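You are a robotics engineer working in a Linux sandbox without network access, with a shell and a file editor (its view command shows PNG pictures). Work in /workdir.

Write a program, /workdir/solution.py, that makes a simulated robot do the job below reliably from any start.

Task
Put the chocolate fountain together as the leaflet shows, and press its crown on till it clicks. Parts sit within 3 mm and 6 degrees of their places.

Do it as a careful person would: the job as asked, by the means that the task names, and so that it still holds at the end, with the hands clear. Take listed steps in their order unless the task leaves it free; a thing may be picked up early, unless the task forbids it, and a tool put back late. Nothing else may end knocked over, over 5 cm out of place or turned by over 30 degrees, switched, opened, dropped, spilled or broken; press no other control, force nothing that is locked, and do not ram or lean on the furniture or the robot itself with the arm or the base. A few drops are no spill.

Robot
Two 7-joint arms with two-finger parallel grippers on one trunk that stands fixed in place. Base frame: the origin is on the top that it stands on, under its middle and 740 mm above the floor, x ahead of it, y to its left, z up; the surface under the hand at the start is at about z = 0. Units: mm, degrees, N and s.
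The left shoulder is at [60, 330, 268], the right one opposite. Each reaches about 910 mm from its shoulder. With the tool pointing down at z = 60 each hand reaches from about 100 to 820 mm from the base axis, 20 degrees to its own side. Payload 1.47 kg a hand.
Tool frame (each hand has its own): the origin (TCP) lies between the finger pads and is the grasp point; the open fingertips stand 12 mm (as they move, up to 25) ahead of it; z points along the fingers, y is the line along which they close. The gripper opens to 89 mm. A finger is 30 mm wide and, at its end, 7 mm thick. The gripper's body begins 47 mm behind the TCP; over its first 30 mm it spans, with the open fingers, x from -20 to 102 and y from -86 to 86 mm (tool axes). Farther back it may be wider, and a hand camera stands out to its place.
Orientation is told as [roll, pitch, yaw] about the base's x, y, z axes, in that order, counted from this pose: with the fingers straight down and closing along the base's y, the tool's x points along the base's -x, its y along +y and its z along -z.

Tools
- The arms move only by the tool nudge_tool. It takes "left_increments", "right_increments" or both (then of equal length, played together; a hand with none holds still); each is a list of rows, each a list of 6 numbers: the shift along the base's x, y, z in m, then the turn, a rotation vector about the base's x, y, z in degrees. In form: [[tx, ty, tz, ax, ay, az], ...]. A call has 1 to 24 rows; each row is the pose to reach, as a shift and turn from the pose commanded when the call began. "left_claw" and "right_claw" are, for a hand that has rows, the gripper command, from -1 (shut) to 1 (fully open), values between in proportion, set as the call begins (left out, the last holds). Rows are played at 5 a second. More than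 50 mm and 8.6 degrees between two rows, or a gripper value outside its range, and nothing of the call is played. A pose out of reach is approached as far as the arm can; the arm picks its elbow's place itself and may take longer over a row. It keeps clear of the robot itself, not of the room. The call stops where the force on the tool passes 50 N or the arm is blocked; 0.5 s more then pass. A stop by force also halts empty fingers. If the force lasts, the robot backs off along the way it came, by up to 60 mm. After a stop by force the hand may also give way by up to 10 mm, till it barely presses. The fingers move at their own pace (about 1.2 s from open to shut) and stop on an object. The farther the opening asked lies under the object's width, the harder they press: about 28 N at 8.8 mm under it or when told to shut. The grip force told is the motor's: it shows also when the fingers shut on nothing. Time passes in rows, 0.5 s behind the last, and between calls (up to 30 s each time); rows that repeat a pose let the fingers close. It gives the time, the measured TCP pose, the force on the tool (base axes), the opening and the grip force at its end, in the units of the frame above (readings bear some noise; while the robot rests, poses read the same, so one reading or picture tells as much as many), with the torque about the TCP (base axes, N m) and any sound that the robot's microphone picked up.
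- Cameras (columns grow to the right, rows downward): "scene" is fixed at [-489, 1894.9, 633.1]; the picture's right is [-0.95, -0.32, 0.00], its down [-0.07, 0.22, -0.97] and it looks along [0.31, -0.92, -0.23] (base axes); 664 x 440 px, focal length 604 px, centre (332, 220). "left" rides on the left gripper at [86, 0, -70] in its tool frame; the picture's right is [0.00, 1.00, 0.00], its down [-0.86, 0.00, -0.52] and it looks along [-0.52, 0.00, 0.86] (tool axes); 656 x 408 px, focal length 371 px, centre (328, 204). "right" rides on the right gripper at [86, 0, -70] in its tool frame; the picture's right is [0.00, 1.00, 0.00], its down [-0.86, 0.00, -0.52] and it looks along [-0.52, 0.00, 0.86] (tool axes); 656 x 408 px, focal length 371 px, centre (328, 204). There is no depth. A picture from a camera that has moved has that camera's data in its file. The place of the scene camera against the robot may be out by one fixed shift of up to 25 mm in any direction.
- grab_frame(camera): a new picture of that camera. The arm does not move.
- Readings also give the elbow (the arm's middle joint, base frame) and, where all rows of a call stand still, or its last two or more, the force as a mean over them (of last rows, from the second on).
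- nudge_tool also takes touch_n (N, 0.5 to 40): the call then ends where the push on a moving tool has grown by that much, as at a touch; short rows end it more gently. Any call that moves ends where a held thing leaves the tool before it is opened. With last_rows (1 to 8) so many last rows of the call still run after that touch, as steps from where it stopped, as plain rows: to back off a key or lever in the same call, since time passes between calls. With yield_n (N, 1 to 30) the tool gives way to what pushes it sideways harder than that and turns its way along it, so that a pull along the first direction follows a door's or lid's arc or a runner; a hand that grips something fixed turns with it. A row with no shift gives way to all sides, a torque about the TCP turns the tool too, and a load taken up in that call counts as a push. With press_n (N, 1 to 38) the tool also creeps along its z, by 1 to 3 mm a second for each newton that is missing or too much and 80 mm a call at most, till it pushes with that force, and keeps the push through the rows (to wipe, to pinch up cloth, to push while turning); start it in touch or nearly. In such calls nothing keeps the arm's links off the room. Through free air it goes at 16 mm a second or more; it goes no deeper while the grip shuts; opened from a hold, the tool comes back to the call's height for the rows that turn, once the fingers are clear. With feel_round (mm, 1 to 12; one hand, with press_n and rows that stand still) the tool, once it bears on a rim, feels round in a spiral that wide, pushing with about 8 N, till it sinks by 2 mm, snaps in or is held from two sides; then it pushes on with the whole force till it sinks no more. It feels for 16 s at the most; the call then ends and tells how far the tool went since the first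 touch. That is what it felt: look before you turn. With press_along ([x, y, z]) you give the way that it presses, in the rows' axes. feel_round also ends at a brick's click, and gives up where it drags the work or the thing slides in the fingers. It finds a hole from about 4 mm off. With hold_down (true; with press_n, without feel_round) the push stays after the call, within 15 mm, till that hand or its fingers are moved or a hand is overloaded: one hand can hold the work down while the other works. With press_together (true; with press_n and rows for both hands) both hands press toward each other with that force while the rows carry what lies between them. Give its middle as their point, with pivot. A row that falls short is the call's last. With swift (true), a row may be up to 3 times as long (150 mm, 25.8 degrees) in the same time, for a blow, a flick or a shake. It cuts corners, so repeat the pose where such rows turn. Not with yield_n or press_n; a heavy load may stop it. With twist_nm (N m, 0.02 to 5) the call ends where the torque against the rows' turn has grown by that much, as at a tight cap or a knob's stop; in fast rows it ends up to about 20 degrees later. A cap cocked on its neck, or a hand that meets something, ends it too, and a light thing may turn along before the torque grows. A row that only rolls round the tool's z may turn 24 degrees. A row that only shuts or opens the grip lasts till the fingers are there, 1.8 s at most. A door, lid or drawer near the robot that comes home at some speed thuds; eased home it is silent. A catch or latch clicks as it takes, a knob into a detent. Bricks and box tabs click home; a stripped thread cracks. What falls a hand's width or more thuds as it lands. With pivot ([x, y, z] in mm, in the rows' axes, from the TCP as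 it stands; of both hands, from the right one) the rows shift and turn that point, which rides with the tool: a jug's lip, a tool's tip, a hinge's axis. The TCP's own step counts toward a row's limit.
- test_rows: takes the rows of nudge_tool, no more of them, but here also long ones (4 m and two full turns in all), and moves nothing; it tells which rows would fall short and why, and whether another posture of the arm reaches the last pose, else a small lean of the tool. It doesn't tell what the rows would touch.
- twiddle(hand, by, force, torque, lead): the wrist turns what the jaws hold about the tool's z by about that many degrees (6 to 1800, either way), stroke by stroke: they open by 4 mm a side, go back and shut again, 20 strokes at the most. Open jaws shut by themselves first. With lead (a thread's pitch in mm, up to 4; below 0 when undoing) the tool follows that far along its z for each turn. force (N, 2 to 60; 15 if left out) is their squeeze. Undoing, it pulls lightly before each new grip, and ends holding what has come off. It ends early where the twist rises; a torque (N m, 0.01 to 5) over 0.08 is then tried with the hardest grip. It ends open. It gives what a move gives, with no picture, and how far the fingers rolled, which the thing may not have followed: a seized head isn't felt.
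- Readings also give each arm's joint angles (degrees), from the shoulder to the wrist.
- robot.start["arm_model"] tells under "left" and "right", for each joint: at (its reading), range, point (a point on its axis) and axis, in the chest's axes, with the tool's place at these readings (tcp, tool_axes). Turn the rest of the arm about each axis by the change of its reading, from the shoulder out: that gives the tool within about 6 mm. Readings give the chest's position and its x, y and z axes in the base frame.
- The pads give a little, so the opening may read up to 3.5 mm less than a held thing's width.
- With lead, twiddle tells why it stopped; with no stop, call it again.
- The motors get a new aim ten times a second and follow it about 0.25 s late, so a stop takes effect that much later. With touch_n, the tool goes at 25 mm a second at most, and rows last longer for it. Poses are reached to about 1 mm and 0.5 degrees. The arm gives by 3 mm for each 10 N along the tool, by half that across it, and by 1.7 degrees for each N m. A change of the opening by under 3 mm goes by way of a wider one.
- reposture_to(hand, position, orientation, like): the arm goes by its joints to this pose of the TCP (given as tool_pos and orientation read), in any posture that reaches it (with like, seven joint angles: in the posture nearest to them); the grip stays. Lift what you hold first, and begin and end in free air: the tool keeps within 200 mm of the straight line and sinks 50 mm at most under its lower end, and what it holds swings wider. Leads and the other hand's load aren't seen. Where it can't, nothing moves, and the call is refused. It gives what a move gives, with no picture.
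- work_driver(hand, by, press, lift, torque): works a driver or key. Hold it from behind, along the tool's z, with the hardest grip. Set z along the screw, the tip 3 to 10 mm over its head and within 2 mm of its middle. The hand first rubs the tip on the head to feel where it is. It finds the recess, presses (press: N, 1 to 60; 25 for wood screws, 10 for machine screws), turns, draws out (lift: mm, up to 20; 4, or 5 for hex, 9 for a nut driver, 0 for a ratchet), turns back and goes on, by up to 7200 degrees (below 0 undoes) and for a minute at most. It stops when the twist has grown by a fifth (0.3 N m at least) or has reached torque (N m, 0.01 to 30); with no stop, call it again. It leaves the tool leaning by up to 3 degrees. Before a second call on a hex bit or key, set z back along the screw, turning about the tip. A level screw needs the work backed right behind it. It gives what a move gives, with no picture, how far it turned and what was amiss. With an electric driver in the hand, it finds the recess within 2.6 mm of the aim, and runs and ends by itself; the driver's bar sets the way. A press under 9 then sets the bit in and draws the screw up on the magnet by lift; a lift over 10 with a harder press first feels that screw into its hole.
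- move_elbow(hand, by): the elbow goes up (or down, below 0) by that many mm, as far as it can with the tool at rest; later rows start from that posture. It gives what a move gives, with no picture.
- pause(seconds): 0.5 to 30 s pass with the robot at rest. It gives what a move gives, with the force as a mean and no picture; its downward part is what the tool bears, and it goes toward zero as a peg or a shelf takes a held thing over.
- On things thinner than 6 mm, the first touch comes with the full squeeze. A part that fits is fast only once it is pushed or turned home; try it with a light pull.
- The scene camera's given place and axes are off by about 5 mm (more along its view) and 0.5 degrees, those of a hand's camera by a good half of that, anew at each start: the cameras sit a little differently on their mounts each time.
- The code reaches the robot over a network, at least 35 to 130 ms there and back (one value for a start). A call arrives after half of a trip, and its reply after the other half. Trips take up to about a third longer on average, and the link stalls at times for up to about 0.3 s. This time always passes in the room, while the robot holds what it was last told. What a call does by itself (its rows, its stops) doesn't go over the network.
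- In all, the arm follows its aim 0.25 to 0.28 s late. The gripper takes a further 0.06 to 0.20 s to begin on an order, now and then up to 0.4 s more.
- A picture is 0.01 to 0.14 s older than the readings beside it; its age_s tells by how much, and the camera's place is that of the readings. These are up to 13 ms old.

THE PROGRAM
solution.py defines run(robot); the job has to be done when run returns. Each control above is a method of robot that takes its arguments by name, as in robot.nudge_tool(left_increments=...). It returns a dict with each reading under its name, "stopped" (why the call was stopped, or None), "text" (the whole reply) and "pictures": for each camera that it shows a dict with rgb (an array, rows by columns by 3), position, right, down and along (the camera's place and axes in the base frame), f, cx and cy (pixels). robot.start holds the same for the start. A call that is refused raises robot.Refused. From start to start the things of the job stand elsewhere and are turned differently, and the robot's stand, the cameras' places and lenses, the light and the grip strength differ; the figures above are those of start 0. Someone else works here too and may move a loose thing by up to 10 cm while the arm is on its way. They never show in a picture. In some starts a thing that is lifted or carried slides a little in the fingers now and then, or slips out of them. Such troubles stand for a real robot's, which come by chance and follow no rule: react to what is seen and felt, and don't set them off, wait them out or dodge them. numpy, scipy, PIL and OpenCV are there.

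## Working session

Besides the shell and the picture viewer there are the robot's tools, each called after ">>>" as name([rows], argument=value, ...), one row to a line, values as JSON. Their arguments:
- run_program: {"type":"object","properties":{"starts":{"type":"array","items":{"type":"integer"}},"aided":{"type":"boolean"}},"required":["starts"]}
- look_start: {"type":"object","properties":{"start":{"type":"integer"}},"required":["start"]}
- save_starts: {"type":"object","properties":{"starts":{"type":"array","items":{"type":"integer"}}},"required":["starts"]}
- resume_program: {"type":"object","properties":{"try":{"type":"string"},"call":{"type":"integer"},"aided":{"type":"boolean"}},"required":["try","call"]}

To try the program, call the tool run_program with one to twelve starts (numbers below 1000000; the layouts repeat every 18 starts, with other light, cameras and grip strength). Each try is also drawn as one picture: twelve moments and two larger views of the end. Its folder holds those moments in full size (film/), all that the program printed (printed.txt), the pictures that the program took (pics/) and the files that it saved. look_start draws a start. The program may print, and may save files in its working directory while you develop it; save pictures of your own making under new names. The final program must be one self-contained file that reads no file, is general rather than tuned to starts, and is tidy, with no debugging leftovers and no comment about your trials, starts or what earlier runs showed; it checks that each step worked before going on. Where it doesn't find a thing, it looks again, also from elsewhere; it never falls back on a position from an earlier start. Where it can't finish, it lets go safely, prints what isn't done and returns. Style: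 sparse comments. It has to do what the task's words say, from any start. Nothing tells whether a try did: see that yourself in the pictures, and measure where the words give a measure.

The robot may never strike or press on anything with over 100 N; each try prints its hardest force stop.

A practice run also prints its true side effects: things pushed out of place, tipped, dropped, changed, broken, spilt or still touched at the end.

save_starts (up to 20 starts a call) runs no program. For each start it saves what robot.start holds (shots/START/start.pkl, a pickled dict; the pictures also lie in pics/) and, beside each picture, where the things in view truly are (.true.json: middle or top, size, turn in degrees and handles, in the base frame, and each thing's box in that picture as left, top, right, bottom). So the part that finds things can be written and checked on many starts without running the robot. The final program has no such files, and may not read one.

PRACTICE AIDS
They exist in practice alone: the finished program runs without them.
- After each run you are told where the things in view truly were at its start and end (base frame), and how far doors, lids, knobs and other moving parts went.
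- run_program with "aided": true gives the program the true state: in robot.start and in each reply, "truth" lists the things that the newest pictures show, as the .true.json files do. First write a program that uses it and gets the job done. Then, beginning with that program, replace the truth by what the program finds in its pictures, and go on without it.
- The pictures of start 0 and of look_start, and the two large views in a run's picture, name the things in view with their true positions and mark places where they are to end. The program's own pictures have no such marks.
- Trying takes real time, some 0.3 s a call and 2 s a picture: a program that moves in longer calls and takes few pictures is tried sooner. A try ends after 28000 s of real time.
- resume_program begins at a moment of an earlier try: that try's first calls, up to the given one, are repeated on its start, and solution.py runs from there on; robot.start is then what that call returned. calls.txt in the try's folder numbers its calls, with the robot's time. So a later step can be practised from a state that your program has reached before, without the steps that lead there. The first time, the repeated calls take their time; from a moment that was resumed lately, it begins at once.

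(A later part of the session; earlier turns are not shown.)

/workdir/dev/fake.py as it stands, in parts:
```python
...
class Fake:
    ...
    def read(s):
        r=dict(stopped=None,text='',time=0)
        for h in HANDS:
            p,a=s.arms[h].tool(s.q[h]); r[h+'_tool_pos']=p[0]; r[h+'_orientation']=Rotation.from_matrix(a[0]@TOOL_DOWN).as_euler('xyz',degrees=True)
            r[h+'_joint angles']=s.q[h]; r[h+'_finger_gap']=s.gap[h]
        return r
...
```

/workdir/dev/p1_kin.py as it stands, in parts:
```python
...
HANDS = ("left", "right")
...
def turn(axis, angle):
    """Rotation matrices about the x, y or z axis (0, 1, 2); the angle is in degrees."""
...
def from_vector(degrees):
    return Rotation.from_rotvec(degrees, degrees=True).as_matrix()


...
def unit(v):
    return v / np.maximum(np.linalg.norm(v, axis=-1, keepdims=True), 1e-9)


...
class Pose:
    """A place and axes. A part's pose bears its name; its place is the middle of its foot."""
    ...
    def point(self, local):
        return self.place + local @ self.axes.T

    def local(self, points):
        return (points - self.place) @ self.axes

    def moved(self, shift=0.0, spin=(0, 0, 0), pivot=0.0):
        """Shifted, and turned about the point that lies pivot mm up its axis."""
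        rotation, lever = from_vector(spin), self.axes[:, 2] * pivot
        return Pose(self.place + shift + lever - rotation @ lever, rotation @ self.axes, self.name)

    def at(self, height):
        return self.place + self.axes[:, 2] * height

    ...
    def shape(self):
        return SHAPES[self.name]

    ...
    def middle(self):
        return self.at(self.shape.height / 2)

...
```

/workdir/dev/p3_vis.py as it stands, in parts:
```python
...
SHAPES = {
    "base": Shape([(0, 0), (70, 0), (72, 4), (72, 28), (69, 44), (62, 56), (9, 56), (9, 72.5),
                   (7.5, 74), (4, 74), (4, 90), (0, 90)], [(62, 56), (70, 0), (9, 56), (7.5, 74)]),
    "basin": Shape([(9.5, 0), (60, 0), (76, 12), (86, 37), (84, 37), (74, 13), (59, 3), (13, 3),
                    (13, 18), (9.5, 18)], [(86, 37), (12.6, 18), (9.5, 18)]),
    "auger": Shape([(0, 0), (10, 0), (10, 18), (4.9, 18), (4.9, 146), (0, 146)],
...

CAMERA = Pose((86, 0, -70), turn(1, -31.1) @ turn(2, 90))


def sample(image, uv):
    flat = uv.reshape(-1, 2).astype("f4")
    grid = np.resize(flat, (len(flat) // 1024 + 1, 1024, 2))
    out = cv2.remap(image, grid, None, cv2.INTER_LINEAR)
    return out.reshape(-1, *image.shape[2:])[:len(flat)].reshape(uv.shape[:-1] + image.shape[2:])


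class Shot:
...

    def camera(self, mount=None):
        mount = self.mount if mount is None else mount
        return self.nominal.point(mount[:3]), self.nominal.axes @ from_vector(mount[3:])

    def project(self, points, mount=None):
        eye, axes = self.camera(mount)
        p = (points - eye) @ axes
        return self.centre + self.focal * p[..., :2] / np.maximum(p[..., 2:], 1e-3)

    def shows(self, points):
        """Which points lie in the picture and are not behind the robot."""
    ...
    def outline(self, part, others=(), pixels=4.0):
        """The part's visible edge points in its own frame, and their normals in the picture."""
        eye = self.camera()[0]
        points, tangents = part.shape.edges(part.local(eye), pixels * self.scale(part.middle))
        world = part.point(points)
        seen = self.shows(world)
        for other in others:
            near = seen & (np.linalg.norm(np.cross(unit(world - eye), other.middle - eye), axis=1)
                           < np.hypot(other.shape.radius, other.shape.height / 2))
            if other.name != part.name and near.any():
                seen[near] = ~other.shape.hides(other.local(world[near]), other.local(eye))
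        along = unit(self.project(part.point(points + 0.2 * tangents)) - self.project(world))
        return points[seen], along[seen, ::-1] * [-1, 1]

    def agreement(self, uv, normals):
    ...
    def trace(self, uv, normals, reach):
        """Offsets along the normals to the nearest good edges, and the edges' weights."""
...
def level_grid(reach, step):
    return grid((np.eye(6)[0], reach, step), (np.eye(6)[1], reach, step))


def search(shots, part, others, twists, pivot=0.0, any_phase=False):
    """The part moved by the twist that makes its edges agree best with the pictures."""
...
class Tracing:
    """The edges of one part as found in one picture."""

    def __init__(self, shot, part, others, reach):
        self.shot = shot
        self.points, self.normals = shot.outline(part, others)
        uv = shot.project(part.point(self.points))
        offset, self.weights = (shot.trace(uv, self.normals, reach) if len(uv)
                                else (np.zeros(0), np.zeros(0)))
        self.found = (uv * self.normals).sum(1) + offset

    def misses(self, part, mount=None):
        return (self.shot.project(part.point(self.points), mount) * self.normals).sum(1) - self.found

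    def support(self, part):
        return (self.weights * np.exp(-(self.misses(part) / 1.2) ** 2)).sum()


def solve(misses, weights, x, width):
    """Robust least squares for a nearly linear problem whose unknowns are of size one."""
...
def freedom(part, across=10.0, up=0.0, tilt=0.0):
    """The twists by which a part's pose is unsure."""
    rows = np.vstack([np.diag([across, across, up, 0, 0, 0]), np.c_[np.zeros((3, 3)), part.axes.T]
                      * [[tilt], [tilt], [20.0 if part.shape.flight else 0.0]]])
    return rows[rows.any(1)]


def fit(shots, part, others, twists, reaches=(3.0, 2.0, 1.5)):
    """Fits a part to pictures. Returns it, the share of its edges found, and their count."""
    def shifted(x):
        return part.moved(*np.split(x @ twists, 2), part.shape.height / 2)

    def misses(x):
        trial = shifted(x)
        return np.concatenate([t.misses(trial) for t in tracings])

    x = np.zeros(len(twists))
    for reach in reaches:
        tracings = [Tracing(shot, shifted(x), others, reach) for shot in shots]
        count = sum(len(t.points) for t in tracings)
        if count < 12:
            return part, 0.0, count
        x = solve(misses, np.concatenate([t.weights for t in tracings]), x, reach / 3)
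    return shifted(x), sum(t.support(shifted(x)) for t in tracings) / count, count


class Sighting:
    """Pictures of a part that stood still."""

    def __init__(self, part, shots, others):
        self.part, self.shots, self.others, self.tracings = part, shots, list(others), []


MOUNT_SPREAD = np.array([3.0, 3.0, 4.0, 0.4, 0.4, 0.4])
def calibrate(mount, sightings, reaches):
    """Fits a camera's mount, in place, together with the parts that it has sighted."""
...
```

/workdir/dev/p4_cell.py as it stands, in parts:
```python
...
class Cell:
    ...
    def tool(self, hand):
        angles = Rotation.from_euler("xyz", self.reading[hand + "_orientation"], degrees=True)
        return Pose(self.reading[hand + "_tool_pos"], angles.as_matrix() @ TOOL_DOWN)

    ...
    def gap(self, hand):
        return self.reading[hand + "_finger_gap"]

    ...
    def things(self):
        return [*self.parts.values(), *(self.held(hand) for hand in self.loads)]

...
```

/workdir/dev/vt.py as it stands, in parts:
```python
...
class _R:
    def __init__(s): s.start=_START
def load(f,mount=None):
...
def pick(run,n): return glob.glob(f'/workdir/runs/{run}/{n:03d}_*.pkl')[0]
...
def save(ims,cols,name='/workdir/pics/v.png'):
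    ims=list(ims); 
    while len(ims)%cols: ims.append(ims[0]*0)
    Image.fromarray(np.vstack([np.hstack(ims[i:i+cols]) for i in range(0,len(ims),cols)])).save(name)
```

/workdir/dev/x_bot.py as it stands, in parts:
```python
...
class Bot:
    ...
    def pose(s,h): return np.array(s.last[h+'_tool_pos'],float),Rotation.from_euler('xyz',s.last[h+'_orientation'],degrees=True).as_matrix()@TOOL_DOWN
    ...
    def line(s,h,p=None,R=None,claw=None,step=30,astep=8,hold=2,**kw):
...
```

View /workdir/pics/v.png

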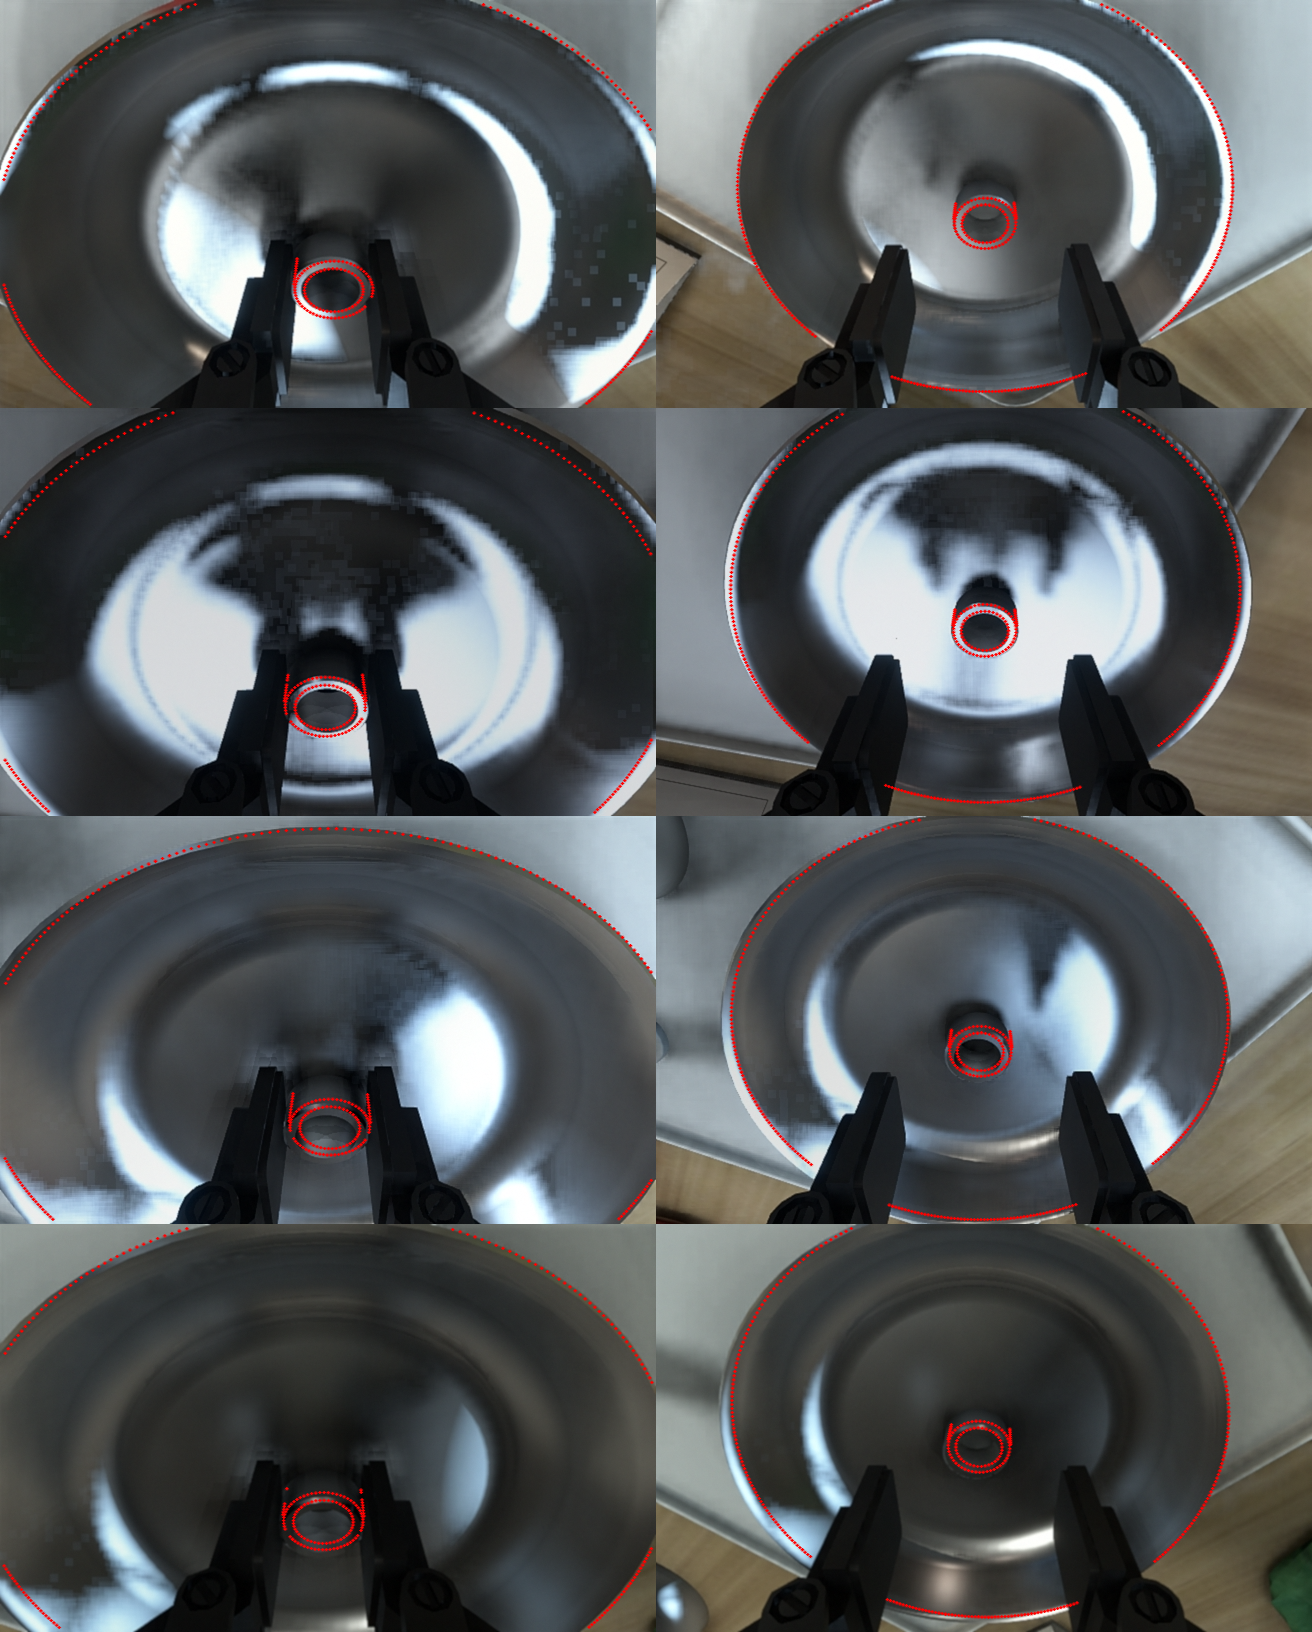

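```bash
cd /workdir; cat > dev/t7.py <<'E'
exec(open('/workdir/dev/vt.py').read())
ims=[]
for run,n in (('012_start0',1),('012_start4',2),('012_start5',3),('012_start13',4)):
    s=load(pick(run,n)); print(s.hand,s.cell.gap(s.hand))
    im=(255*(s.rgb/255.)**0.5).astype('u1')
    ims.append(cv2.resize(np.hstack([im[230:,90:250],im[230:,406:566]]),None,fx=3,fy=3,interpolation=cv2.INTER_CUBIC))
save(ims,2)
E
python dev/t7.py
```

```text
right 89.0
left 88.7
left 89.1
right 88.8
```

View /workdir/pics/v.png

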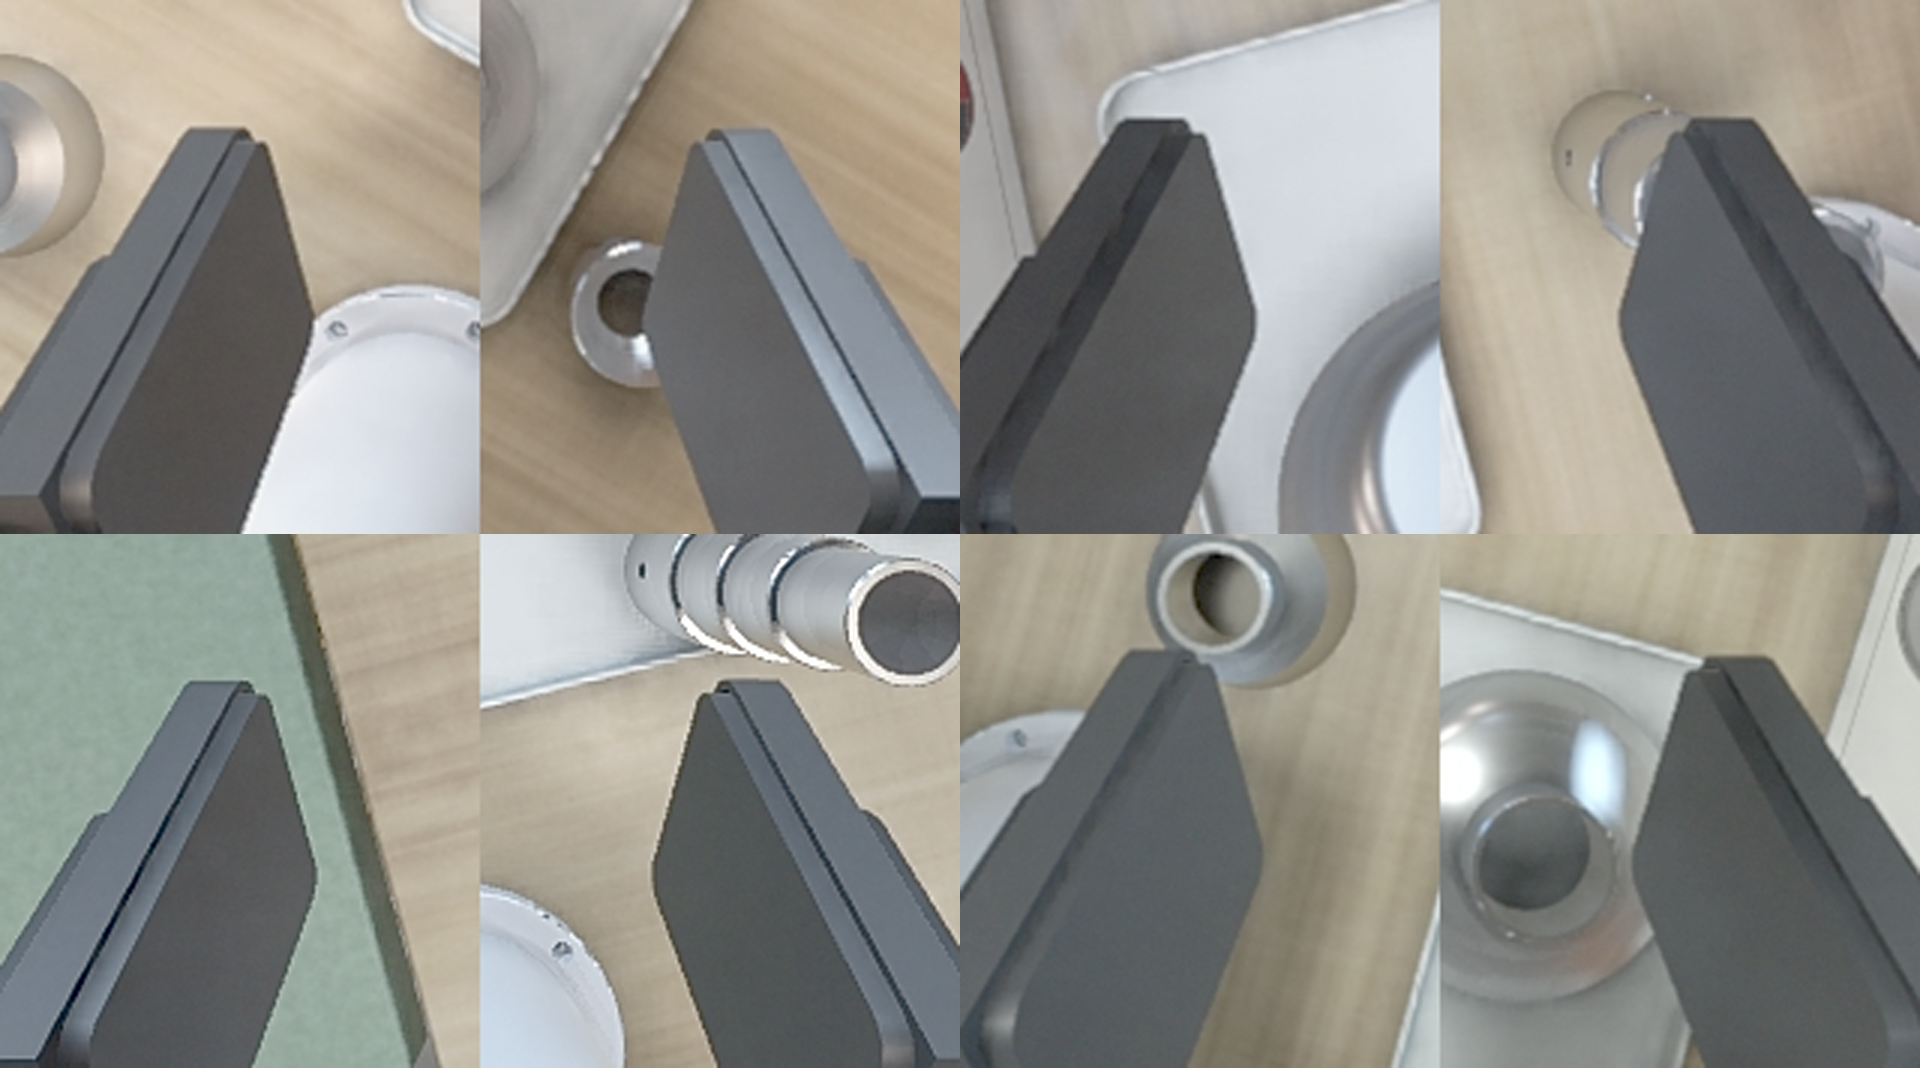

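```bash
cd /workdir; cat > dev/t8.py <<'E'
exec(open('/workdir/dev/vt.py').read())
# truth-based mounts
import os
def true_mount(run,hand,skip=('basin',)):
    shots=[load(f) for f in sorted(glob.glob(f'/workdir/runs/{run}/*.pkl')) if f.split('_')[-1][:-4] in('survey','watch','take') and pickle.load(open(f,'rb'))['cam']==hand][:46]
    shots=[s for i,s in enumerate(shots) if i==0 or np.linalg.norm(s.tool.place-shots[i-1].tool.place)>1]
    m=shots[-1].mount.copy(); items=[]
    for s in shots:
        s.mount=m
        for n,p in s.truth.items():
            if n in skip or n in s.d['held'] or not any(n in k for k in s.d['fresh']) or p.place[2]>20 or not s.shows(p.middle[None])[0]: continue
            if n=='auger':
                if 'auger' not in s.things: continue
                p=Pose(p.place,turn(2,np.degrees(np.arctan2(*s.things[n].axes[1::-1,0]))),n)
            items.append((s,p,(n,*p.place)))
    keys=sorted({k for _,_,k in items}); x=np.r_[m/MOUNT_SPREAD/2,np.zeros(3*len(keys))]
    def un(x): return x[:6]*MOUNT_SPREAD*2,{k:x[6+3*i:9+3*i]*0.3 for i,k in enumerate(keys)}
    for reach in (6,4,3,2,1.5):
        m[:],off=un(x); T=[Tracing(s,p.moved(off[k]),s.truth.values(),reach) for s,p,k in items]
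        def miss(x):
            mm,off=un(x); return np.concatenate([t.misses(p.moved(off[k]),mm) for t,(s,p,k) in zip(T,items)])
        x=solve(miss,np.concatenate([t.weights for t in T]),x,reach/3)
    m[:],off=un(x)
    print(run,hand,len(shots),len(items),m,'used',shots[-1].d['mount'],'share %.2f'%(sum(t.support(p.moved(off[k])) for t,(s,p,k) in zip(T,items))/sum(len(t.points) for t in T)),flush=True)
    return m
if __name__=='__main__':
    M={(r,h):true_mount(r,h) for r in ('011_start2','012_start0','012_start1','012_start3','012_start4','012_start5','012_start13') for h in HANDS}
    pickle.dump(M,open('/workdir/dev/mounts.pkl','wb'))
E
python dev/t8.py
```

```text
011_start2 left 13 11 [ 0.46  0.27 -3.86  0.13  0.07  0.38] used [ 0.37  0.8  -2.81  0.14 -0.    0.14] share 0.59
011_start2 right 16 35 [-0.32 -2.58 -0.88 -0.25  0.05 -0.03] used [ 1.04 -1.73 -3.02 -0.18  0.    0.23] share 0.61
012_start0 left 8 8 [-0.02  0.39 -6.68 -0.26 -0.41  0.28] used [-0.81  1.35 -4.42 -0.36 -0.34  0.1 ] share 0.48
012_start0 right 7 13 [-0.39 -0.55 -4.07  0.08  0.14 -0.07] used [-0.62 -1.41 -6.32 -0.01  0.31  0.05] share 0.63
012_start1 left 11 12 [-2.06 -0.34 -0.44 -0.34  0.17 -0.27] used [-1.9  -0.42 -0.86  0.01  0.33  0.36] share 0.62
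012_start1 right 22 42 [ 2.83 -2.51 -4.75 -0.01  0.14  0.06] used [ 2.8  -2.77 -5.35 -0.07  0.19  0.17] share 0.63
012_start3 left 11 11 [-2.24  0.57 -0.29  0.06  0.04  0.11] used [-1.73 -0.61 -2.05 -0.1   0.01  0.09] share 0.57
012_start3 right 18 35 [ 0.05 -1.71 -3.78  0.21 -0.11  0.13] used [-0.56 -2.66 -3.2   0.15  0.09  0.13] share 0.66
012_start4 left 5 1 [ 0.94  1.14 -1.27 -0.23  0.07  0.03] used [ 0.22  0.06 -1.54 -0.36  0.12  0.16] share 0.60
012_start4 right 4 13 [ 2.28  3.22 -2.    0.04  0.06  0.23] used [ 1.1   1.42 -3.93 -0.06  0.03 -0.1 ] share 0.62
012_start5 left 4 6 [-1.47 -0.23 -2.06  0.55  0.2   0.1 ] used [-0.62 -1.64 -3.08  0.3   0.01 -0.05] share 0.65
012_start5 right 7 9 [-0.1  -2.02 -0.07  0.13  0.09  0.33] used [ 0.03 -2.25 -3.35  0.13  0.06  0.24] share 0.60
012_start13 left 5 5 [ 1.63  1.73  1.16 -0.18  0.13 -0.06] used [ 0.92  1.01 -3.55 -0.28  0.1  -0.21] share 0.50
012_start13 right 5 14 [-0.62  1.29  1.76  0.28 -0.13 -0.27] used [ 0.29  0.4  -0.97  0.06 -0.17 -0.03] share 0.65
```

```bash
cd /workdir; cat > dev/t9.py <<'E'
exec(open('/workdir/dev/vt.py').read())
M=pickle.load(open('/workdir/dev/mounts.pkl','rb'))
s=load(pick('012_start0',1),M['012_start0','right']); eye,ax=s.camera(); eye=s.tool.local(eye); ax=s.tool.axes.T@ax
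def hit(u,v,k,val):
    d=ax@np.r_[(np.array([(u+.5)/3-.5+90,(v+.5)/3-.5+230])-s.centre)/s.focal,1]; return eye+d*(val-eye[k])/d[k]
for a,b,k,val in (((272,155),(313,320),1,-44.5),((308,350),(245,530),1,-44.5),((195,128),(235,128),0,14),((185,138),(110,253),0,15),((85,275),(5,412),0,15)):
    print(hit(*a,k,val),hit(*b,k,val))
E
python dev/t9.py
```

```text
[ 10.68 -44.5   10.65] [-13.09 -44.5    9.9 ]
[-14.66 -44.5    7.18] [-15.37 -44.5  -12.46]
[ 14.   -51.55  10.92] [ 14.   -47.59  10.92]
[ 15.   -51.26   8.35] [ 15.   -51.83  -6.09]
[ 15.   -52.81  -8.48] [ 15.   -52.52 -21.34]
```

```bash
cd /workdir; cat > dev/t10.py <<'E'
exec(open('/workdir/dev/vt.py').read())
M=pickle.load(open('/workdir/dev/mounts.pkl','rb'))
def lines(P,gap):
    g=gap/2
    L=np.array([[(10,0,P[0]),(-11,0,P[1])],[(P[2],0,6),(P[3],0,-8)],[(14,3.5,P[4]),(14,6,P[4])],[(15,P[5],7),(15,P[6],-5)],[(15,P[7],-10),(15,P[8],-18)]],float)+[0,g,0]
    L=np.concatenate([L,L*[1,-1,1]])
    N=[16,14,6,12,10]*2
    return np.vstack([np.linspace(a,b,n) for (a,b),n in zip(L,N)]),np.vstack([np.tile(unit(b-a),(n,1)) for (a,b),n in zip(L,N)])
P0=np.array([10.6,10,-14.7,-15.2,10.9,6.8,7.3,8.3,8.1])
GAP=lambda s:(s.cell.gap(s.hand) if sys.argv[1]=='r' else 88.8)
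S={k:[s for s in (load(pick(k[0],n)) for n in (1,2,3,4)) if s.hand==k[1]] for k in M}
keys=list(M); W=np.array([1.5,1.5,2.5,.15,.15,.3])
x=np.zeros(9+6*len(keys))
def un(x): return P0+x[:9]*2,[M[k]+x[9+6*i:15+6*i]*W*(0.4 if k[0][-2:] in('t2','t1','t3') else 1.5) for i,k in enumerate(keys)]
for reach in (12,8,5,3,2,1.5,1.5):
    P,ms=un(x); T=[]
    for i,k in enumerate(keys):
        for s in S[k]:
            p,t=lines(P,GAP(s)); uv=s.project(s.tool.point(p),ms[i]); n=unit(s.project(s.tool.point(p+t*.2),ms[i])-uv)[:,::-1]*[-1,1]
            o,w=s.trace(uv,n,reach); T.append((i,s,n,(uv*n).sum(1)+o,w))
    def miss(x):
        P,ms=un(x); return np.concatenate([(s.project(s.tool.point(lines(P,GAP(s))[0]),ms[i])*n).sum(1)-f for i,s,n,f,w in T])
    x=solve(miss,np.concatenate([t[-1] for t in T])*4,x,reach/3)
P,ms=un(x); r=miss(x); print('P',P,'median miss',np.median(np.abs(r)),(np.abs(r)<1).mean())
for k,m in zip(keys,ms): print(k,S[k][0].cell.gap(k[1]),m,m-M[k])
E
python dev/t10.py r; python dev/t10.py f
```

```text
P [ 10.42  10.42 -14.05 -14.08  11.84   7.77   7.79   8.81   8.85] median miss 0.15271506312734573 0.9806034482758621
('011_start2', 'left') 88.5 [ 0.18  0.11 -3.9   0.13  0.07  0.35] [-0.28 -0.16 -0.04  0.01  0.   -0.03]
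('011_start2', 'right') 88.9 [-0.35 -2.52 -1.14 -0.25  0.04 -0.04] [-0.04  0.06 -0.26  0.01 -0.01 -0.  ]
('012_start0', 'left') 88.7 [ 0.02  0.23 -7.2  -0.12 -0.37  0.35] [ 0.04 -0.16 -0.52  0.14  0.04  0.07]
('012_start0', 'right') 89.0 [-0.31 -0.88 -4.74  0.24  0.15 -0.08] [ 0.09 -0.32 -0.66  0.17  0.01 -0.01]
('012_start1', 'left') 88.9 [-1.52 -0.02 -0.17 -0.35  0.16 -0.28] [ 0.54  0.31  0.27 -0.01 -0.01 -0.01]
('012_start1', 'right') 88.8 [ 2.67 -2.51 -5.11 -0.01  0.14  0.04] [-0.16 -0.   -0.35  0.    0.01 -0.02]
('012_start3', 'left') 89.1 [-1.91  0.19 -0.63  0.06  0.02  0.01] [ 0.33 -0.38 -0.34 -0.   -0.02 -0.1 ]
('012_start3', 'right') 88.6 [ 0.04 -1.43 -3.81  0.22 -0.12  0.13] [-0.01  0.28 -0.02  0.01 -0.   -0.  ]
('012_start4', 'left') 88.7 [-0.07 -0.24  0.77 -0.43  0.13  0.04] [-1.01 -1.38  2.04 -0.19  0.06  0.01]
('012_start4', 'right') 88.9 [ 2.13  2.55 -1.71 -0.12  0.13  0.18] [-0.15 -0.67  0.29 -0.16  0.07 -0.05]
('012_start5', 'left') 89.1 [-0.65 -1.51 -4.28  0.76  0.1   0.05] [ 0.82 -1.28 -2.23  0.21 -0.1  -0.05]
('012_start5', 'right') 88.8 [ 0.64 -1.89  2.08  0.04  0.05  0.17] [ 0.74  0.13  2.15 -0.09 -0.04 -0.16]
('012_start13', 'left') 88.6 [ 1.86  1.56  1.13 -0.29  0.13 -0.2 ] [ 0.23 -0.17 -0.03 -0.11 -0.   -0.14]
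('012_start13', 'right') 88.8 [-0.54  0.57  1.32 -0.   -0.21 -0.36] [ 0.07 -0.72 -0.45 -0.28 -0.08 -0.08]
P [ 10.42  10.41 -14.05 -14.07  11.84   7.77   7.8    8.81   8.86] median miss 0.14517269950876965 0.9799876847290641
('011_start2', 'left') 88.5 [ 0.18  0.07 -4.27  0.14  0.08  0.35] [-0.28 -0.2  -0.4   0.01  0.01 -0.03]
('011_start2', 'right') 88.9 [-0.35 -2.51 -1.02 -0.25  0.04 -0.04] [-0.04  0.08 -0.15  0.01 -0.01 -0.  ]
('012_start0', 'left') 88.7 [ 0.02  0.23 -7.34 -0.1  -0.37  0.35] [ 0.04 -0.16 -0.66  0.15  0.03  0.07]
('012_start0', 'right') 89.0 [-0.32 -0.86 -4.5   0.23  0.15 -0.08] [ 0.07 -0.31 -0.42  0.15  0.01 -0.01]
('012_start1', 'left') 88.9 [-1.53 -0.01 -0.05 -0.35  0.16 -0.28] [ 0.53  0.33  0.39 -0.01 -0.01 -0.01]
('012_start1', 'right') 88.8 [ 2.67 -2.52 -5.11 -0.01  0.14  0.04] [-0.16 -0.01 -0.36  0.    0.01 -0.02]
('012_start3', 'left') 89.1 [-1.92  0.25 -0.27  0.06  0.03  0.01] [ 0.32 -0.32  0.02 -0.   -0.01 -0.1 ]
('012_start3', 'right') 88.6 [ 0.04 -1.47 -4.05  0.22 -0.12  0.12] [-0.01  0.24 -0.27  0.01 -0.   -0.01]
('012_start4', 'left') 88.7 [-0.07 -0.25  0.65 -0.42  0.14  0.04] [-1.01 -1.39  1.92 -0.18  0.06  0.01]
('012_start4', 'right') 88.9 [ 2.15  2.56 -1.59 -0.13  0.12  0.18] [-0.13 -0.67  0.41 -0.16  0.06 -0.05]
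('012_start5', 'left') 89.1 [-0.62 -1.5  -3.93  0.74  0.08  0.05] [ 0.85 -1.27 -1.87  0.19 -0.11 -0.05]
('012_start5', 'right') 88.8 [ 0.64 -1.9   2.08  0.04  0.05  0.17] [ 0.73  0.12  2.15 -0.1  -0.04 -0.17]
('012_start13', 'left') 88.6 [ 1.83  1.52  0.89 -0.29  0.14 -0.2 ] [ 0.2  -0.21 -0.27 -0.11  0.01 -0.14]
('012_start13', 'right') 88.8 [-0.55  0.56  1.31 -0.   -0.21 -0.36] [ 0.07 -0.73 -0.45 -0.29 -0.08 -0.08]
```

```bash
cd /workdir; cat > dev/t11.py <<'E'
exec(open('/workdir/dev/vt.py').read())
M=pickle.load(open('/workdir/dev/mounts.pkl','rb'))
def lines(P):
    L=np.array([[(11,0,P[0]),(-11,0,P[1])],[(P[2],0,7),(P[3],0,-12)],[(14,3.5,P[4]),(14,6,P[4])],[(15,P[5],9),(15,P[6],-5)],[(15,P[7],-9),(15,P[8],-21)]],float)+[0,44.4,0]
    L=np.concatenate([L,L*[1,-1,1]])
    N=[24,24,6,20,20]*2
    return np.vstack([np.linspace(a,b,n) for (a,b),n in zip(L,N)]),np.vstack([np.tile(unit(b-a),(n,1)) for (a,b),n in zip(L,N)])
P=np.array([10.42,10.42,-14.06,-14.06,11.84,7.78,7.78,8.83,8.83])
p,t=lines(P); W=np.array([2.5,2.5,4,.4,.4,.4]); E=[]
for k in M:
    S=[s for s in (load(pick(k[0],n)) for n in (1,2,3,4)) if s.hand==k[1]]; x=np.zeros(6)
    for reach in (16,10,5,3,2,1.5):
        T=[]
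        for s in S:
            uv=s.project(s.tool.point(p),x*W); n=unit(s.project(s.tool.point(p+t*.2),x*W)-uv)[:,::-1]*[-1,1]
            o,w=s.trace(uv,n,reach); T.append((s,n,(uv*n).sum(1)+o,w*(uv[:,1]<403)))
        miss=lambda x:np.concatenate([(s.project(s.tool.point(p),x*W)*n).sum(1)-f for s,n,f,w in T])
        x=solve(miss,np.concatenate([t_[-1] for t_ in T])*float(sys.argv[1]),x,reach/3)
    print(k,x*W,x*W-M[k],(np.abs(miss(x))<0.7).mean().round(2)); E.append(x*W-M[k])
print(np.mean(E,0),np.std(E,0))
E
python dev/t11.py 10; python dev/t11.py 40 | tail -1
```

```text
('011_start2', 'left') [-0.15  0.42 -4.4   0.33  0.21  0.29] [-0.61  0.15 -0.54  0.21  0.14 -0.09] 1.0
('011_start2', 'right') [-0.16 -1.84 -1.32  0.13 -0.04 -0.01] [ 0.16  0.74 -0.45  0.38 -0.09  0.03] 0.93
('012_start0', 'left') [-0.05  0.99 -7.64  0.3  -0.35  0.34] [-0.03  0.6  -0.96  0.56  0.06  0.06] 0.98
('012_start0', 'right') [-0.27 -0.41 -4.66  0.47  0.13 -0.08] [ 0.13  0.14 -0.59  0.39 -0.01 -0.01] 1.0
('012_start1', 'left') [-0.83 -0.17 -0.   -0.43 -0.13 -0.19] [ 1.23  0.17  0.44 -0.09 -0.3   0.08] 0.99
('012_start1', 'right') [ 1.14 -1.04 -5.61  0.75  0.76 -0.11] [-1.69  1.47 -0.85  0.76  0.62 -0.18] 0.98
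('012_start3', 'left') [-1.17 -0.32 -0.09 -0.24 -0.29  0.07] [ 1.07 -0.88  0.2  -0.31 -0.33 -0.03] 0.99
('012_start3', 'right') [ 0.06 -0.52 -4.42  0.73 -0.12  0.12] [ 0.01  1.19 -0.64  0.53 -0.01 -0.01] 0.99
('012_start4', 'left') [-0.22 -0.65  0.82 -0.65  0.2   0.02] [-1.16 -1.79  2.09 -0.41  0.12 -0.01] 0.96
('012_start4', 'right') [ 1.3   1.6  -1.29 -0.64  0.48  0.09] [-0.98 -1.62  0.71 -0.67  0.42 -0.14] 0.95
('012_start5', 'left') [-0.26 -0.98 -4.1   1.01 -0.06  0.09] [ 1.21 -0.75 -2.04  0.46 -0.26 -0.  ] 0.98
('012_start5', 'right') [ 0.66 -2.    2.13 -0.02  0.04  0.16] [ 0.75  0.02  2.2  -0.16 -0.05 -0.17] 0.95
('012_start13', 'left') [ 0.84  0.49  1.19 -0.84  0.56 -0.29] [-0.79 -1.24  0.03 -0.66  0.43 -0.23] 0.88
('012_start13', 'right') [-0.31 -0.15  1.61 -0.41 -0.31 -0.33] [ 0.31 -1.43 -0.15 -0.69 -0.19 -0.06] 0.97
[-0.03 -0.23 -0.04  0.02  0.04 -0.05] [0.88 1.02 1.1  0.49 0.28 0.09]
[-0.04 -0.22 -0.04  0.02  0.05 -0.06] [0.92 1.09 1.13 0.54 0.29 0.1 ]
```

```bash
cd /workdir; python - <<'E'
p=open('dev/p3_vis.py').read()
a=p.index('class Sighting:')
p=p[:a]+'''def calibrate(shots, parts, reaches):
    """Fits the cameras' mounts, in place, to the open fingers and to parts in the pictures."""
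    mounts = list({id(shot.mount): shot.mount for shot in shots}.values())
    twists = [freedom(part, up=0.3 if part.name == "base" else 2.0) for part in parts]
    cuts = np.cumsum([6] * len(mounts) + [len(t) for t in twists])

    def apply(x):
        pieces = np.split(x, cuts[:-1])
        for mount, piece in zip(mounts, pieces):
            mount[:] = piece * MOUNT_SPREAD
        return [part.moved(*np.split(piece @ t, 2))
                for part, t, piece in zip(parts, twists, pieces[len(mounts):])]

    def misses(x):
        poses = apply(x) + [shot.tool for shot in shots]
        return np.concatenate([tracing.misses(poses[i]) for i, tracing in tracings])

    x = np.r_[np.ravel(mounts / MOUNT_SPREAD), np.zeros(cuts[-1] - 6 * len(mounts))]
    for reach in reaches:
        placed = apply(x)
        tracings = [(i, Tracing(shot, part, shot.outline(part, placed), reach))
                    for i, part in enumerate(placed) for shot in shots]
        tracings += [(len(parts) + i, Tracing(shot, shot.tool, shot.fingers(), reach))
                     for i, shot in enumerate(shots)]
        weights = [t.weights * (1 if i < len(parts) else 4) for i, t in tracings]
        x = solve(misses, np.concatenate(weights), x, reach / 3)
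    return apply(x)
'''
p=p.replace('''CAMERA = Pose((86, 0, -70), turn(1, -31.1) @ turn(2, 90))
''','''CAMERA = Pose((86, 0, -70), turn(1, -31.1) @ turn(2, 90))
MOUNT_SPREAD = np.array([2.5, 2.5, 4.0, 0.4, 0.4, 0.4])
# Straight edges of a fully open finger, in the tool frame.
FINGER_EDGES = np.array([[(10, 44.4, 10.42), (-11, 44.4, 10.42)], [(-14.06, 44.4, 6), (-14.06, 44.4, -8)],
                         [(14, 48, 11.84), (14, 50.4, 11.84)], [(15, 52.18, 7), (15, 52.18, -5)],
                         [(15, 53.23, -10), (15, 53.23, -18)]])
''')
p=p.replace('''        along = unit(self.project(part.point(points + 0.2 * tangents)) - self.project(world))
        return points[seen], along[seen, ::-1] * [-1, 1]
''','''        return points[seen], self.normals(part, points[seen], tangents[seen])

    def fingers(self):
        """The outline of the open fingers, in the tool frame."""
        ends = np.concatenate([FINGER_EDGES, FINGER_EDGES * [1, -1, 1]])
        points = np.linspace(ends[:, 0], ends[:, 1], 12).reshape(-1, 3)
        return points, self.normals(self.tool, points, np.tile(unit(ends[:, 1] - ends[:, 0]), (12, 1)))

    def normals(self, pose, points, tangents):
        along = self.project(pose.point(points + 0.2 * tangents)) - self.project(pose.point(points))
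        return unit(along)[:, ::-1] * [-1, 1]
''')
p=p.replace('''    def __init__(self, shot, part, others, reach):
        self.shot = shot
        self.points, self.normals = shot.outline(part, others)
''','''    def __init__(self, shot, part, outline, reach):
        self.shot = shot
        self.points, self.normals = outline
''')
p=p.replace('''    def misses(self, part, mount=None):
        return (self.shot.project(part.point(self.points), mount) * self.normals)''','''    def misses(self, part):
        return (self.shot.project(part.point(self.points)) * self.normals)''')
p=p.replace('''        tracings = [Tracing(shot, shifted(x), others, reach) for shot in shots]
''','''        trial = shifted(x)
        tracings = [Tracing(shot, trial, shot.outline(trial, others), reach) for shot in shots]
''')
p=p.replace('''    def camera(self, mount=None):
        mount = self.mount if mount is None else mount
        return self.nominal.point(mount[:3]), self.nominal.axes @ from_vector(mount[3:])

    def project(self, points, mount=None):
        eye, axes = self.camera(mount)
''','''    def camera(self):
        return self.nominal.point(self.mount[:3]), self.nominal.axes @ from_vector(self.mount[3:])

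    def project(self, points):
        eye, axes = self.camera()
''')
open('dev/p3_vis.py','w').write(p)
E
cat > dev/t12.py <<'E'
exec(open('/workdir/dev/vt.py').read())
M=pickle.load(open('/workdir/dev/mounts.pkl','rb')); E=[]; OUT={}
for run in sorted({k[0] for k in M}):
    m={h:np.zeros(6) for h in HANDS}; S=[load(pick(run,n)) for n in (1,2,3,4)]
    for s in S: s.mount=m[s.hand]
    t0=time.time(); calibrate(S,[],(16,10,5,3,2))
    parts=[search(S,p,[],level_grid(6,1.5),any_phase=True) for n,p in S[-1].truth.items()]
    parts=calibrate(S,parts,(4,3,2,1.5))
    for h in HANDS: print(run,h,m[h],m[h]-M[run,h]); E.append(m[h]-M[run,h]); OUT[run,h]=m[h]
    print('   %.1fs'%(time.time()-t0),*[(p.place-S[-1].truth[p.name].place).round(1) for p in parts])
print(np.mean(E,0),np.std(E,0)); pickle.dump(OUT,open('/workdir/dev/mounts2.pkl','wb'))
E
python dev/t12.py
```

```text
011_start2 left [ 0.01 -0.04 -4.22  0.08  0.14  0.31] [-0.45 -0.31 -0.35 -0.05  0.07 -0.08]
011_start2 right [-0.39 -2.41 -1.05 -0.19  0.05 -0.06] [-0.07  0.17 -0.17  0.07  0.   -0.03]
   0.6s [ 1.3 -0.2 -0.1] [-0.5  0.5  0.9] [ 0.2  0.2 -0.1] [ 0.  -0.3 -0.4] [0.2 0.3 0.1] [-0.1  0.2 -0.3] [ 0.1  0.4 -0.2] [ 0.7 -0.1 -0.3]
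012_start0 left [ 0.19 -0.14 -7.17 -0.31 -0.44  0.38] [ 0.21 -0.53 -0.49 -0.05 -0.03  0.1 ]
012_start0 right [-0.25 -1.28 -4.3   0.01  0.12 -0.08] [ 0.14 -0.73 -0.23 -0.07 -0.02 -0.01]
   0.6s [ 1.5  0.5 -0.1] [ 0.1  0.6 -0.2] [ 0.1 -1.4 -0.2] [-1.3 -0.4  0.1] [ 0.3 -0.2  0.3] [ 0.2 -0.   0. ] [ 0.3 -0.4  1. ] [-0.4  0.7  0. ]
012_start1 left [-1.56  0.24 -0.15 -0.21  0.18 -0.27] [0.5  0.57 0.3  0.13 0.01 0.  ]
012_start1 right [ 2.5  -2.41 -5.13  0.05  0.21  0.02] [-0.34  0.1  -0.37  0.06  0.07 -0.04]
   0.6s [-0.1 -0.1 -0.1] [0.2 0.5 1.3] [-0.4 -0.3  0.7] [ 0.2  0.6 -0.3] [ 0.3  0.3 -0. ] [ 0.2  0.  -0.1] [ 0.1  0.2 -0.2] [ 0.4 -0.2 -0.2]
012_start13 left [ 1.5   1.33  0.89 -0.4   0.28 -0.22] [-0.12 -0.4  -0.27 -0.22  0.15 -0.16]
012_start13 right [-0.66  0.97  1.14  0.22 -0.15 -0.34] [-0.04 -0.32 -0.62 -0.06 -0.02 -0.06]
   0.6s [ 0.8  0.4 -0.1] [-0.8 -0.1 -0.1] [-0.8 -2.  -1.8] [-1.5 -0.4 -0.2] [-0.5 -0.1  0.6] [-0.5 -0.   0.4] [-0.2 -0.6  0.4] [-0.5 -0.2 -0.2]
012_start3 left [-1.9   0.07 -0.22 -0.05  0.02 -0.01] [ 0.34 -0.5   0.06 -0.11 -0.02 -0.12]
012_start3 right [-0.06 -1.36 -4.06  0.28 -0.07  0.11] [-0.12  0.35 -0.28  0.07  0.04 -0.02]
   0.6s [ 0.2  0.  -0.1] [ 0.8  1.1 -2.1] [-0.   0.4  1.1] [-0.5 -0.4 -0.2] [0.4 0.2 0.6] [ 0.4  0.2 -0.1] [0.5 0.2 0.2] [0.4 0.4 0. ]
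012_start4 left [-0.09 -0.35  0.68 -0.48  0.14  0.03] [-1.03 -1.49  1.95 -0.24  0.07  0.  ]
012_start4 right [ 2.67  2.77 -1.65 -0.03 -0.1   0.25] [ 0.39 -0.45  0.35 -0.07 -0.15  0.01]
   0.6s [-1.6  0.5 -0. ] [ 1.1  1.3 -1.2] [-0.   0.4  0.1] [0.8 0.9 1.2] [-1.1  0.6 -0.3] [-1.2  0.7  0.2] [-0.5  0.9  1.1] [-0.9  0.7 -0.5]
012_start5 left [-0.39 -2.37 -3.54  0.27 -0.01  0.09] [ 1.08 -2.14 -1.48 -0.28 -0.2  -0.01]
012_start5 right [ 0.99 -1.7   1.99  0.15 -0.1   0.22] [ 1.09  0.31  2.06  0.02 -0.2  -0.12]
   0.6s [ 0.9 -1.2 -0. ] [ 1.3 -0.5 -1.2] [0.4 0.  0.9] [ 0.6 -0.8  0.5] [0.3 0.5 0.1] [0.2 0.3 0.1] [0.2 0.4 0. ] [ 0.1  0.4 -0.2]
[ 0.11 -0.38  0.03 -0.06 -0.02 -0.04] [0.54 0.71 0.91 0.12 0.1  0.06]
```

```bash
cd /workdir; cat > dev/t13.py <<'E'
exec(open('/workdir/dev/vt.py').read())
M=pickle.load(open('/workdir/dev/mounts2.pkl','rb'))
def gather(name,runs=None,tags=('watch','take'),maxd=330):
    out=[]
    for run in runs or sorted({k[0] for k in M}):
        last=None
        for f in sorted(glob.glob(f'/workdir/runs/{run}/*.pkl'))[:110]:
            if f.split('_')[-1][:-4] not in tags: continue
            d=pickle.load(open(f,'rb'))
            if not any(name in k and 'tray' not in k for k in d['fresh']) or name in d['held']: continue
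            s=load(f,M[run,d['cam']]); p=s.truth[name]
            if last is not None and np.linalg.norm(last-s.tool.place)<1: continue
            if s.raw[name]['tilt']>0 or np.linalg.norm(p.middle-s.camera()[0])>maxd or not s.shows(p.at(p.shape.height)[None])[0]: continue
            last=s.tool.place; s.run=run; out.append(s)
    return out
def amap(name,S,r0,r1,z0,z1,st=0.25):
    R,Z=np.meshgrid(np.arange(r0,r1,st),np.arange(z0,z1,st)); tot=np.zeros(R.shape); cnt=np.zeros(R.shape)
    for s in S:
        p=s.truth[name]; eye=p.local(s.camera()[0])
        for a in np.linspace(0,2*np.pi,48,endpoint=False):
            P=np.stack([R*np.cos(a),R*np.sin(a),Z],-1).reshape(-1,3); W=p.point(P)
            ok=s.shows(W[::50]).mean()>0.9
            if not ok: continue
            n=s.normals(p,P,np.array([-np.sin(a),np.cos(a),0])); uv=s.project(W)
            g=np.sqrt(((sample(s.tone,uv+.5*n)-sample(s.tone,uv-.5*n))**2).mean(1))
            tot+=np.sqrt(g).reshape(R.shape); cnt+=1
    m=tot/cnt; m=(m-m.min())/(m.max()-m.min())
    k=6; im=cv2.applyColorMap((cv2.resize(m[::-1],None,fx=k,fy=k)*255).astype('u1'),cv2.COLORMAP_VIRIDIS)[...,::-1].copy()
    px=lambda r,z:(int((r-r0)/st*k+k/2),int(im.shape[0]-(z-z0)/st*k-k/2))
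    for r in range(int(r0),int(r1)+1): cv2.line(im,px(r,z0),px(r,z0+.3),(255,255,255)); cv2.putText(im,str(r),px(r-.3,z0+.4),0,.33,(255,255,255))
    for z in range(int(z0),int(z1)+1): cv2.line(im,px(r0,z),px(r0+.3,z),(255,255,255)); cv2.putText(im,str(z),px(r0+.3,z-.1),0,.33,(255,255,255))
    cv2.polylines(im,[np.array([px(*q) for q in SHAPES[name].section])],True,(255,255,255))
    for q in SHAPES[name].rims: cv2.circle(im,px(*q),4,(255,0,0),1)
    cv2.putText(im,name,(150,20),0,.5,(255,255,255))
    return im
if __name__=='__main__':
    S=gather('basin'); B=gather('base'); print(len(S),len(B))
    save([amap('basin',S,76,92,28,42),amap('basin',S,4,20,9,23),amap('base',B,56,72,48,62),amap('base',B,0,16,64,78),amap('base',B,0,16,80,94),amap('base',B,0,16,50,64)],3)
E
python dev/t13.py
```

```text
19 23
```

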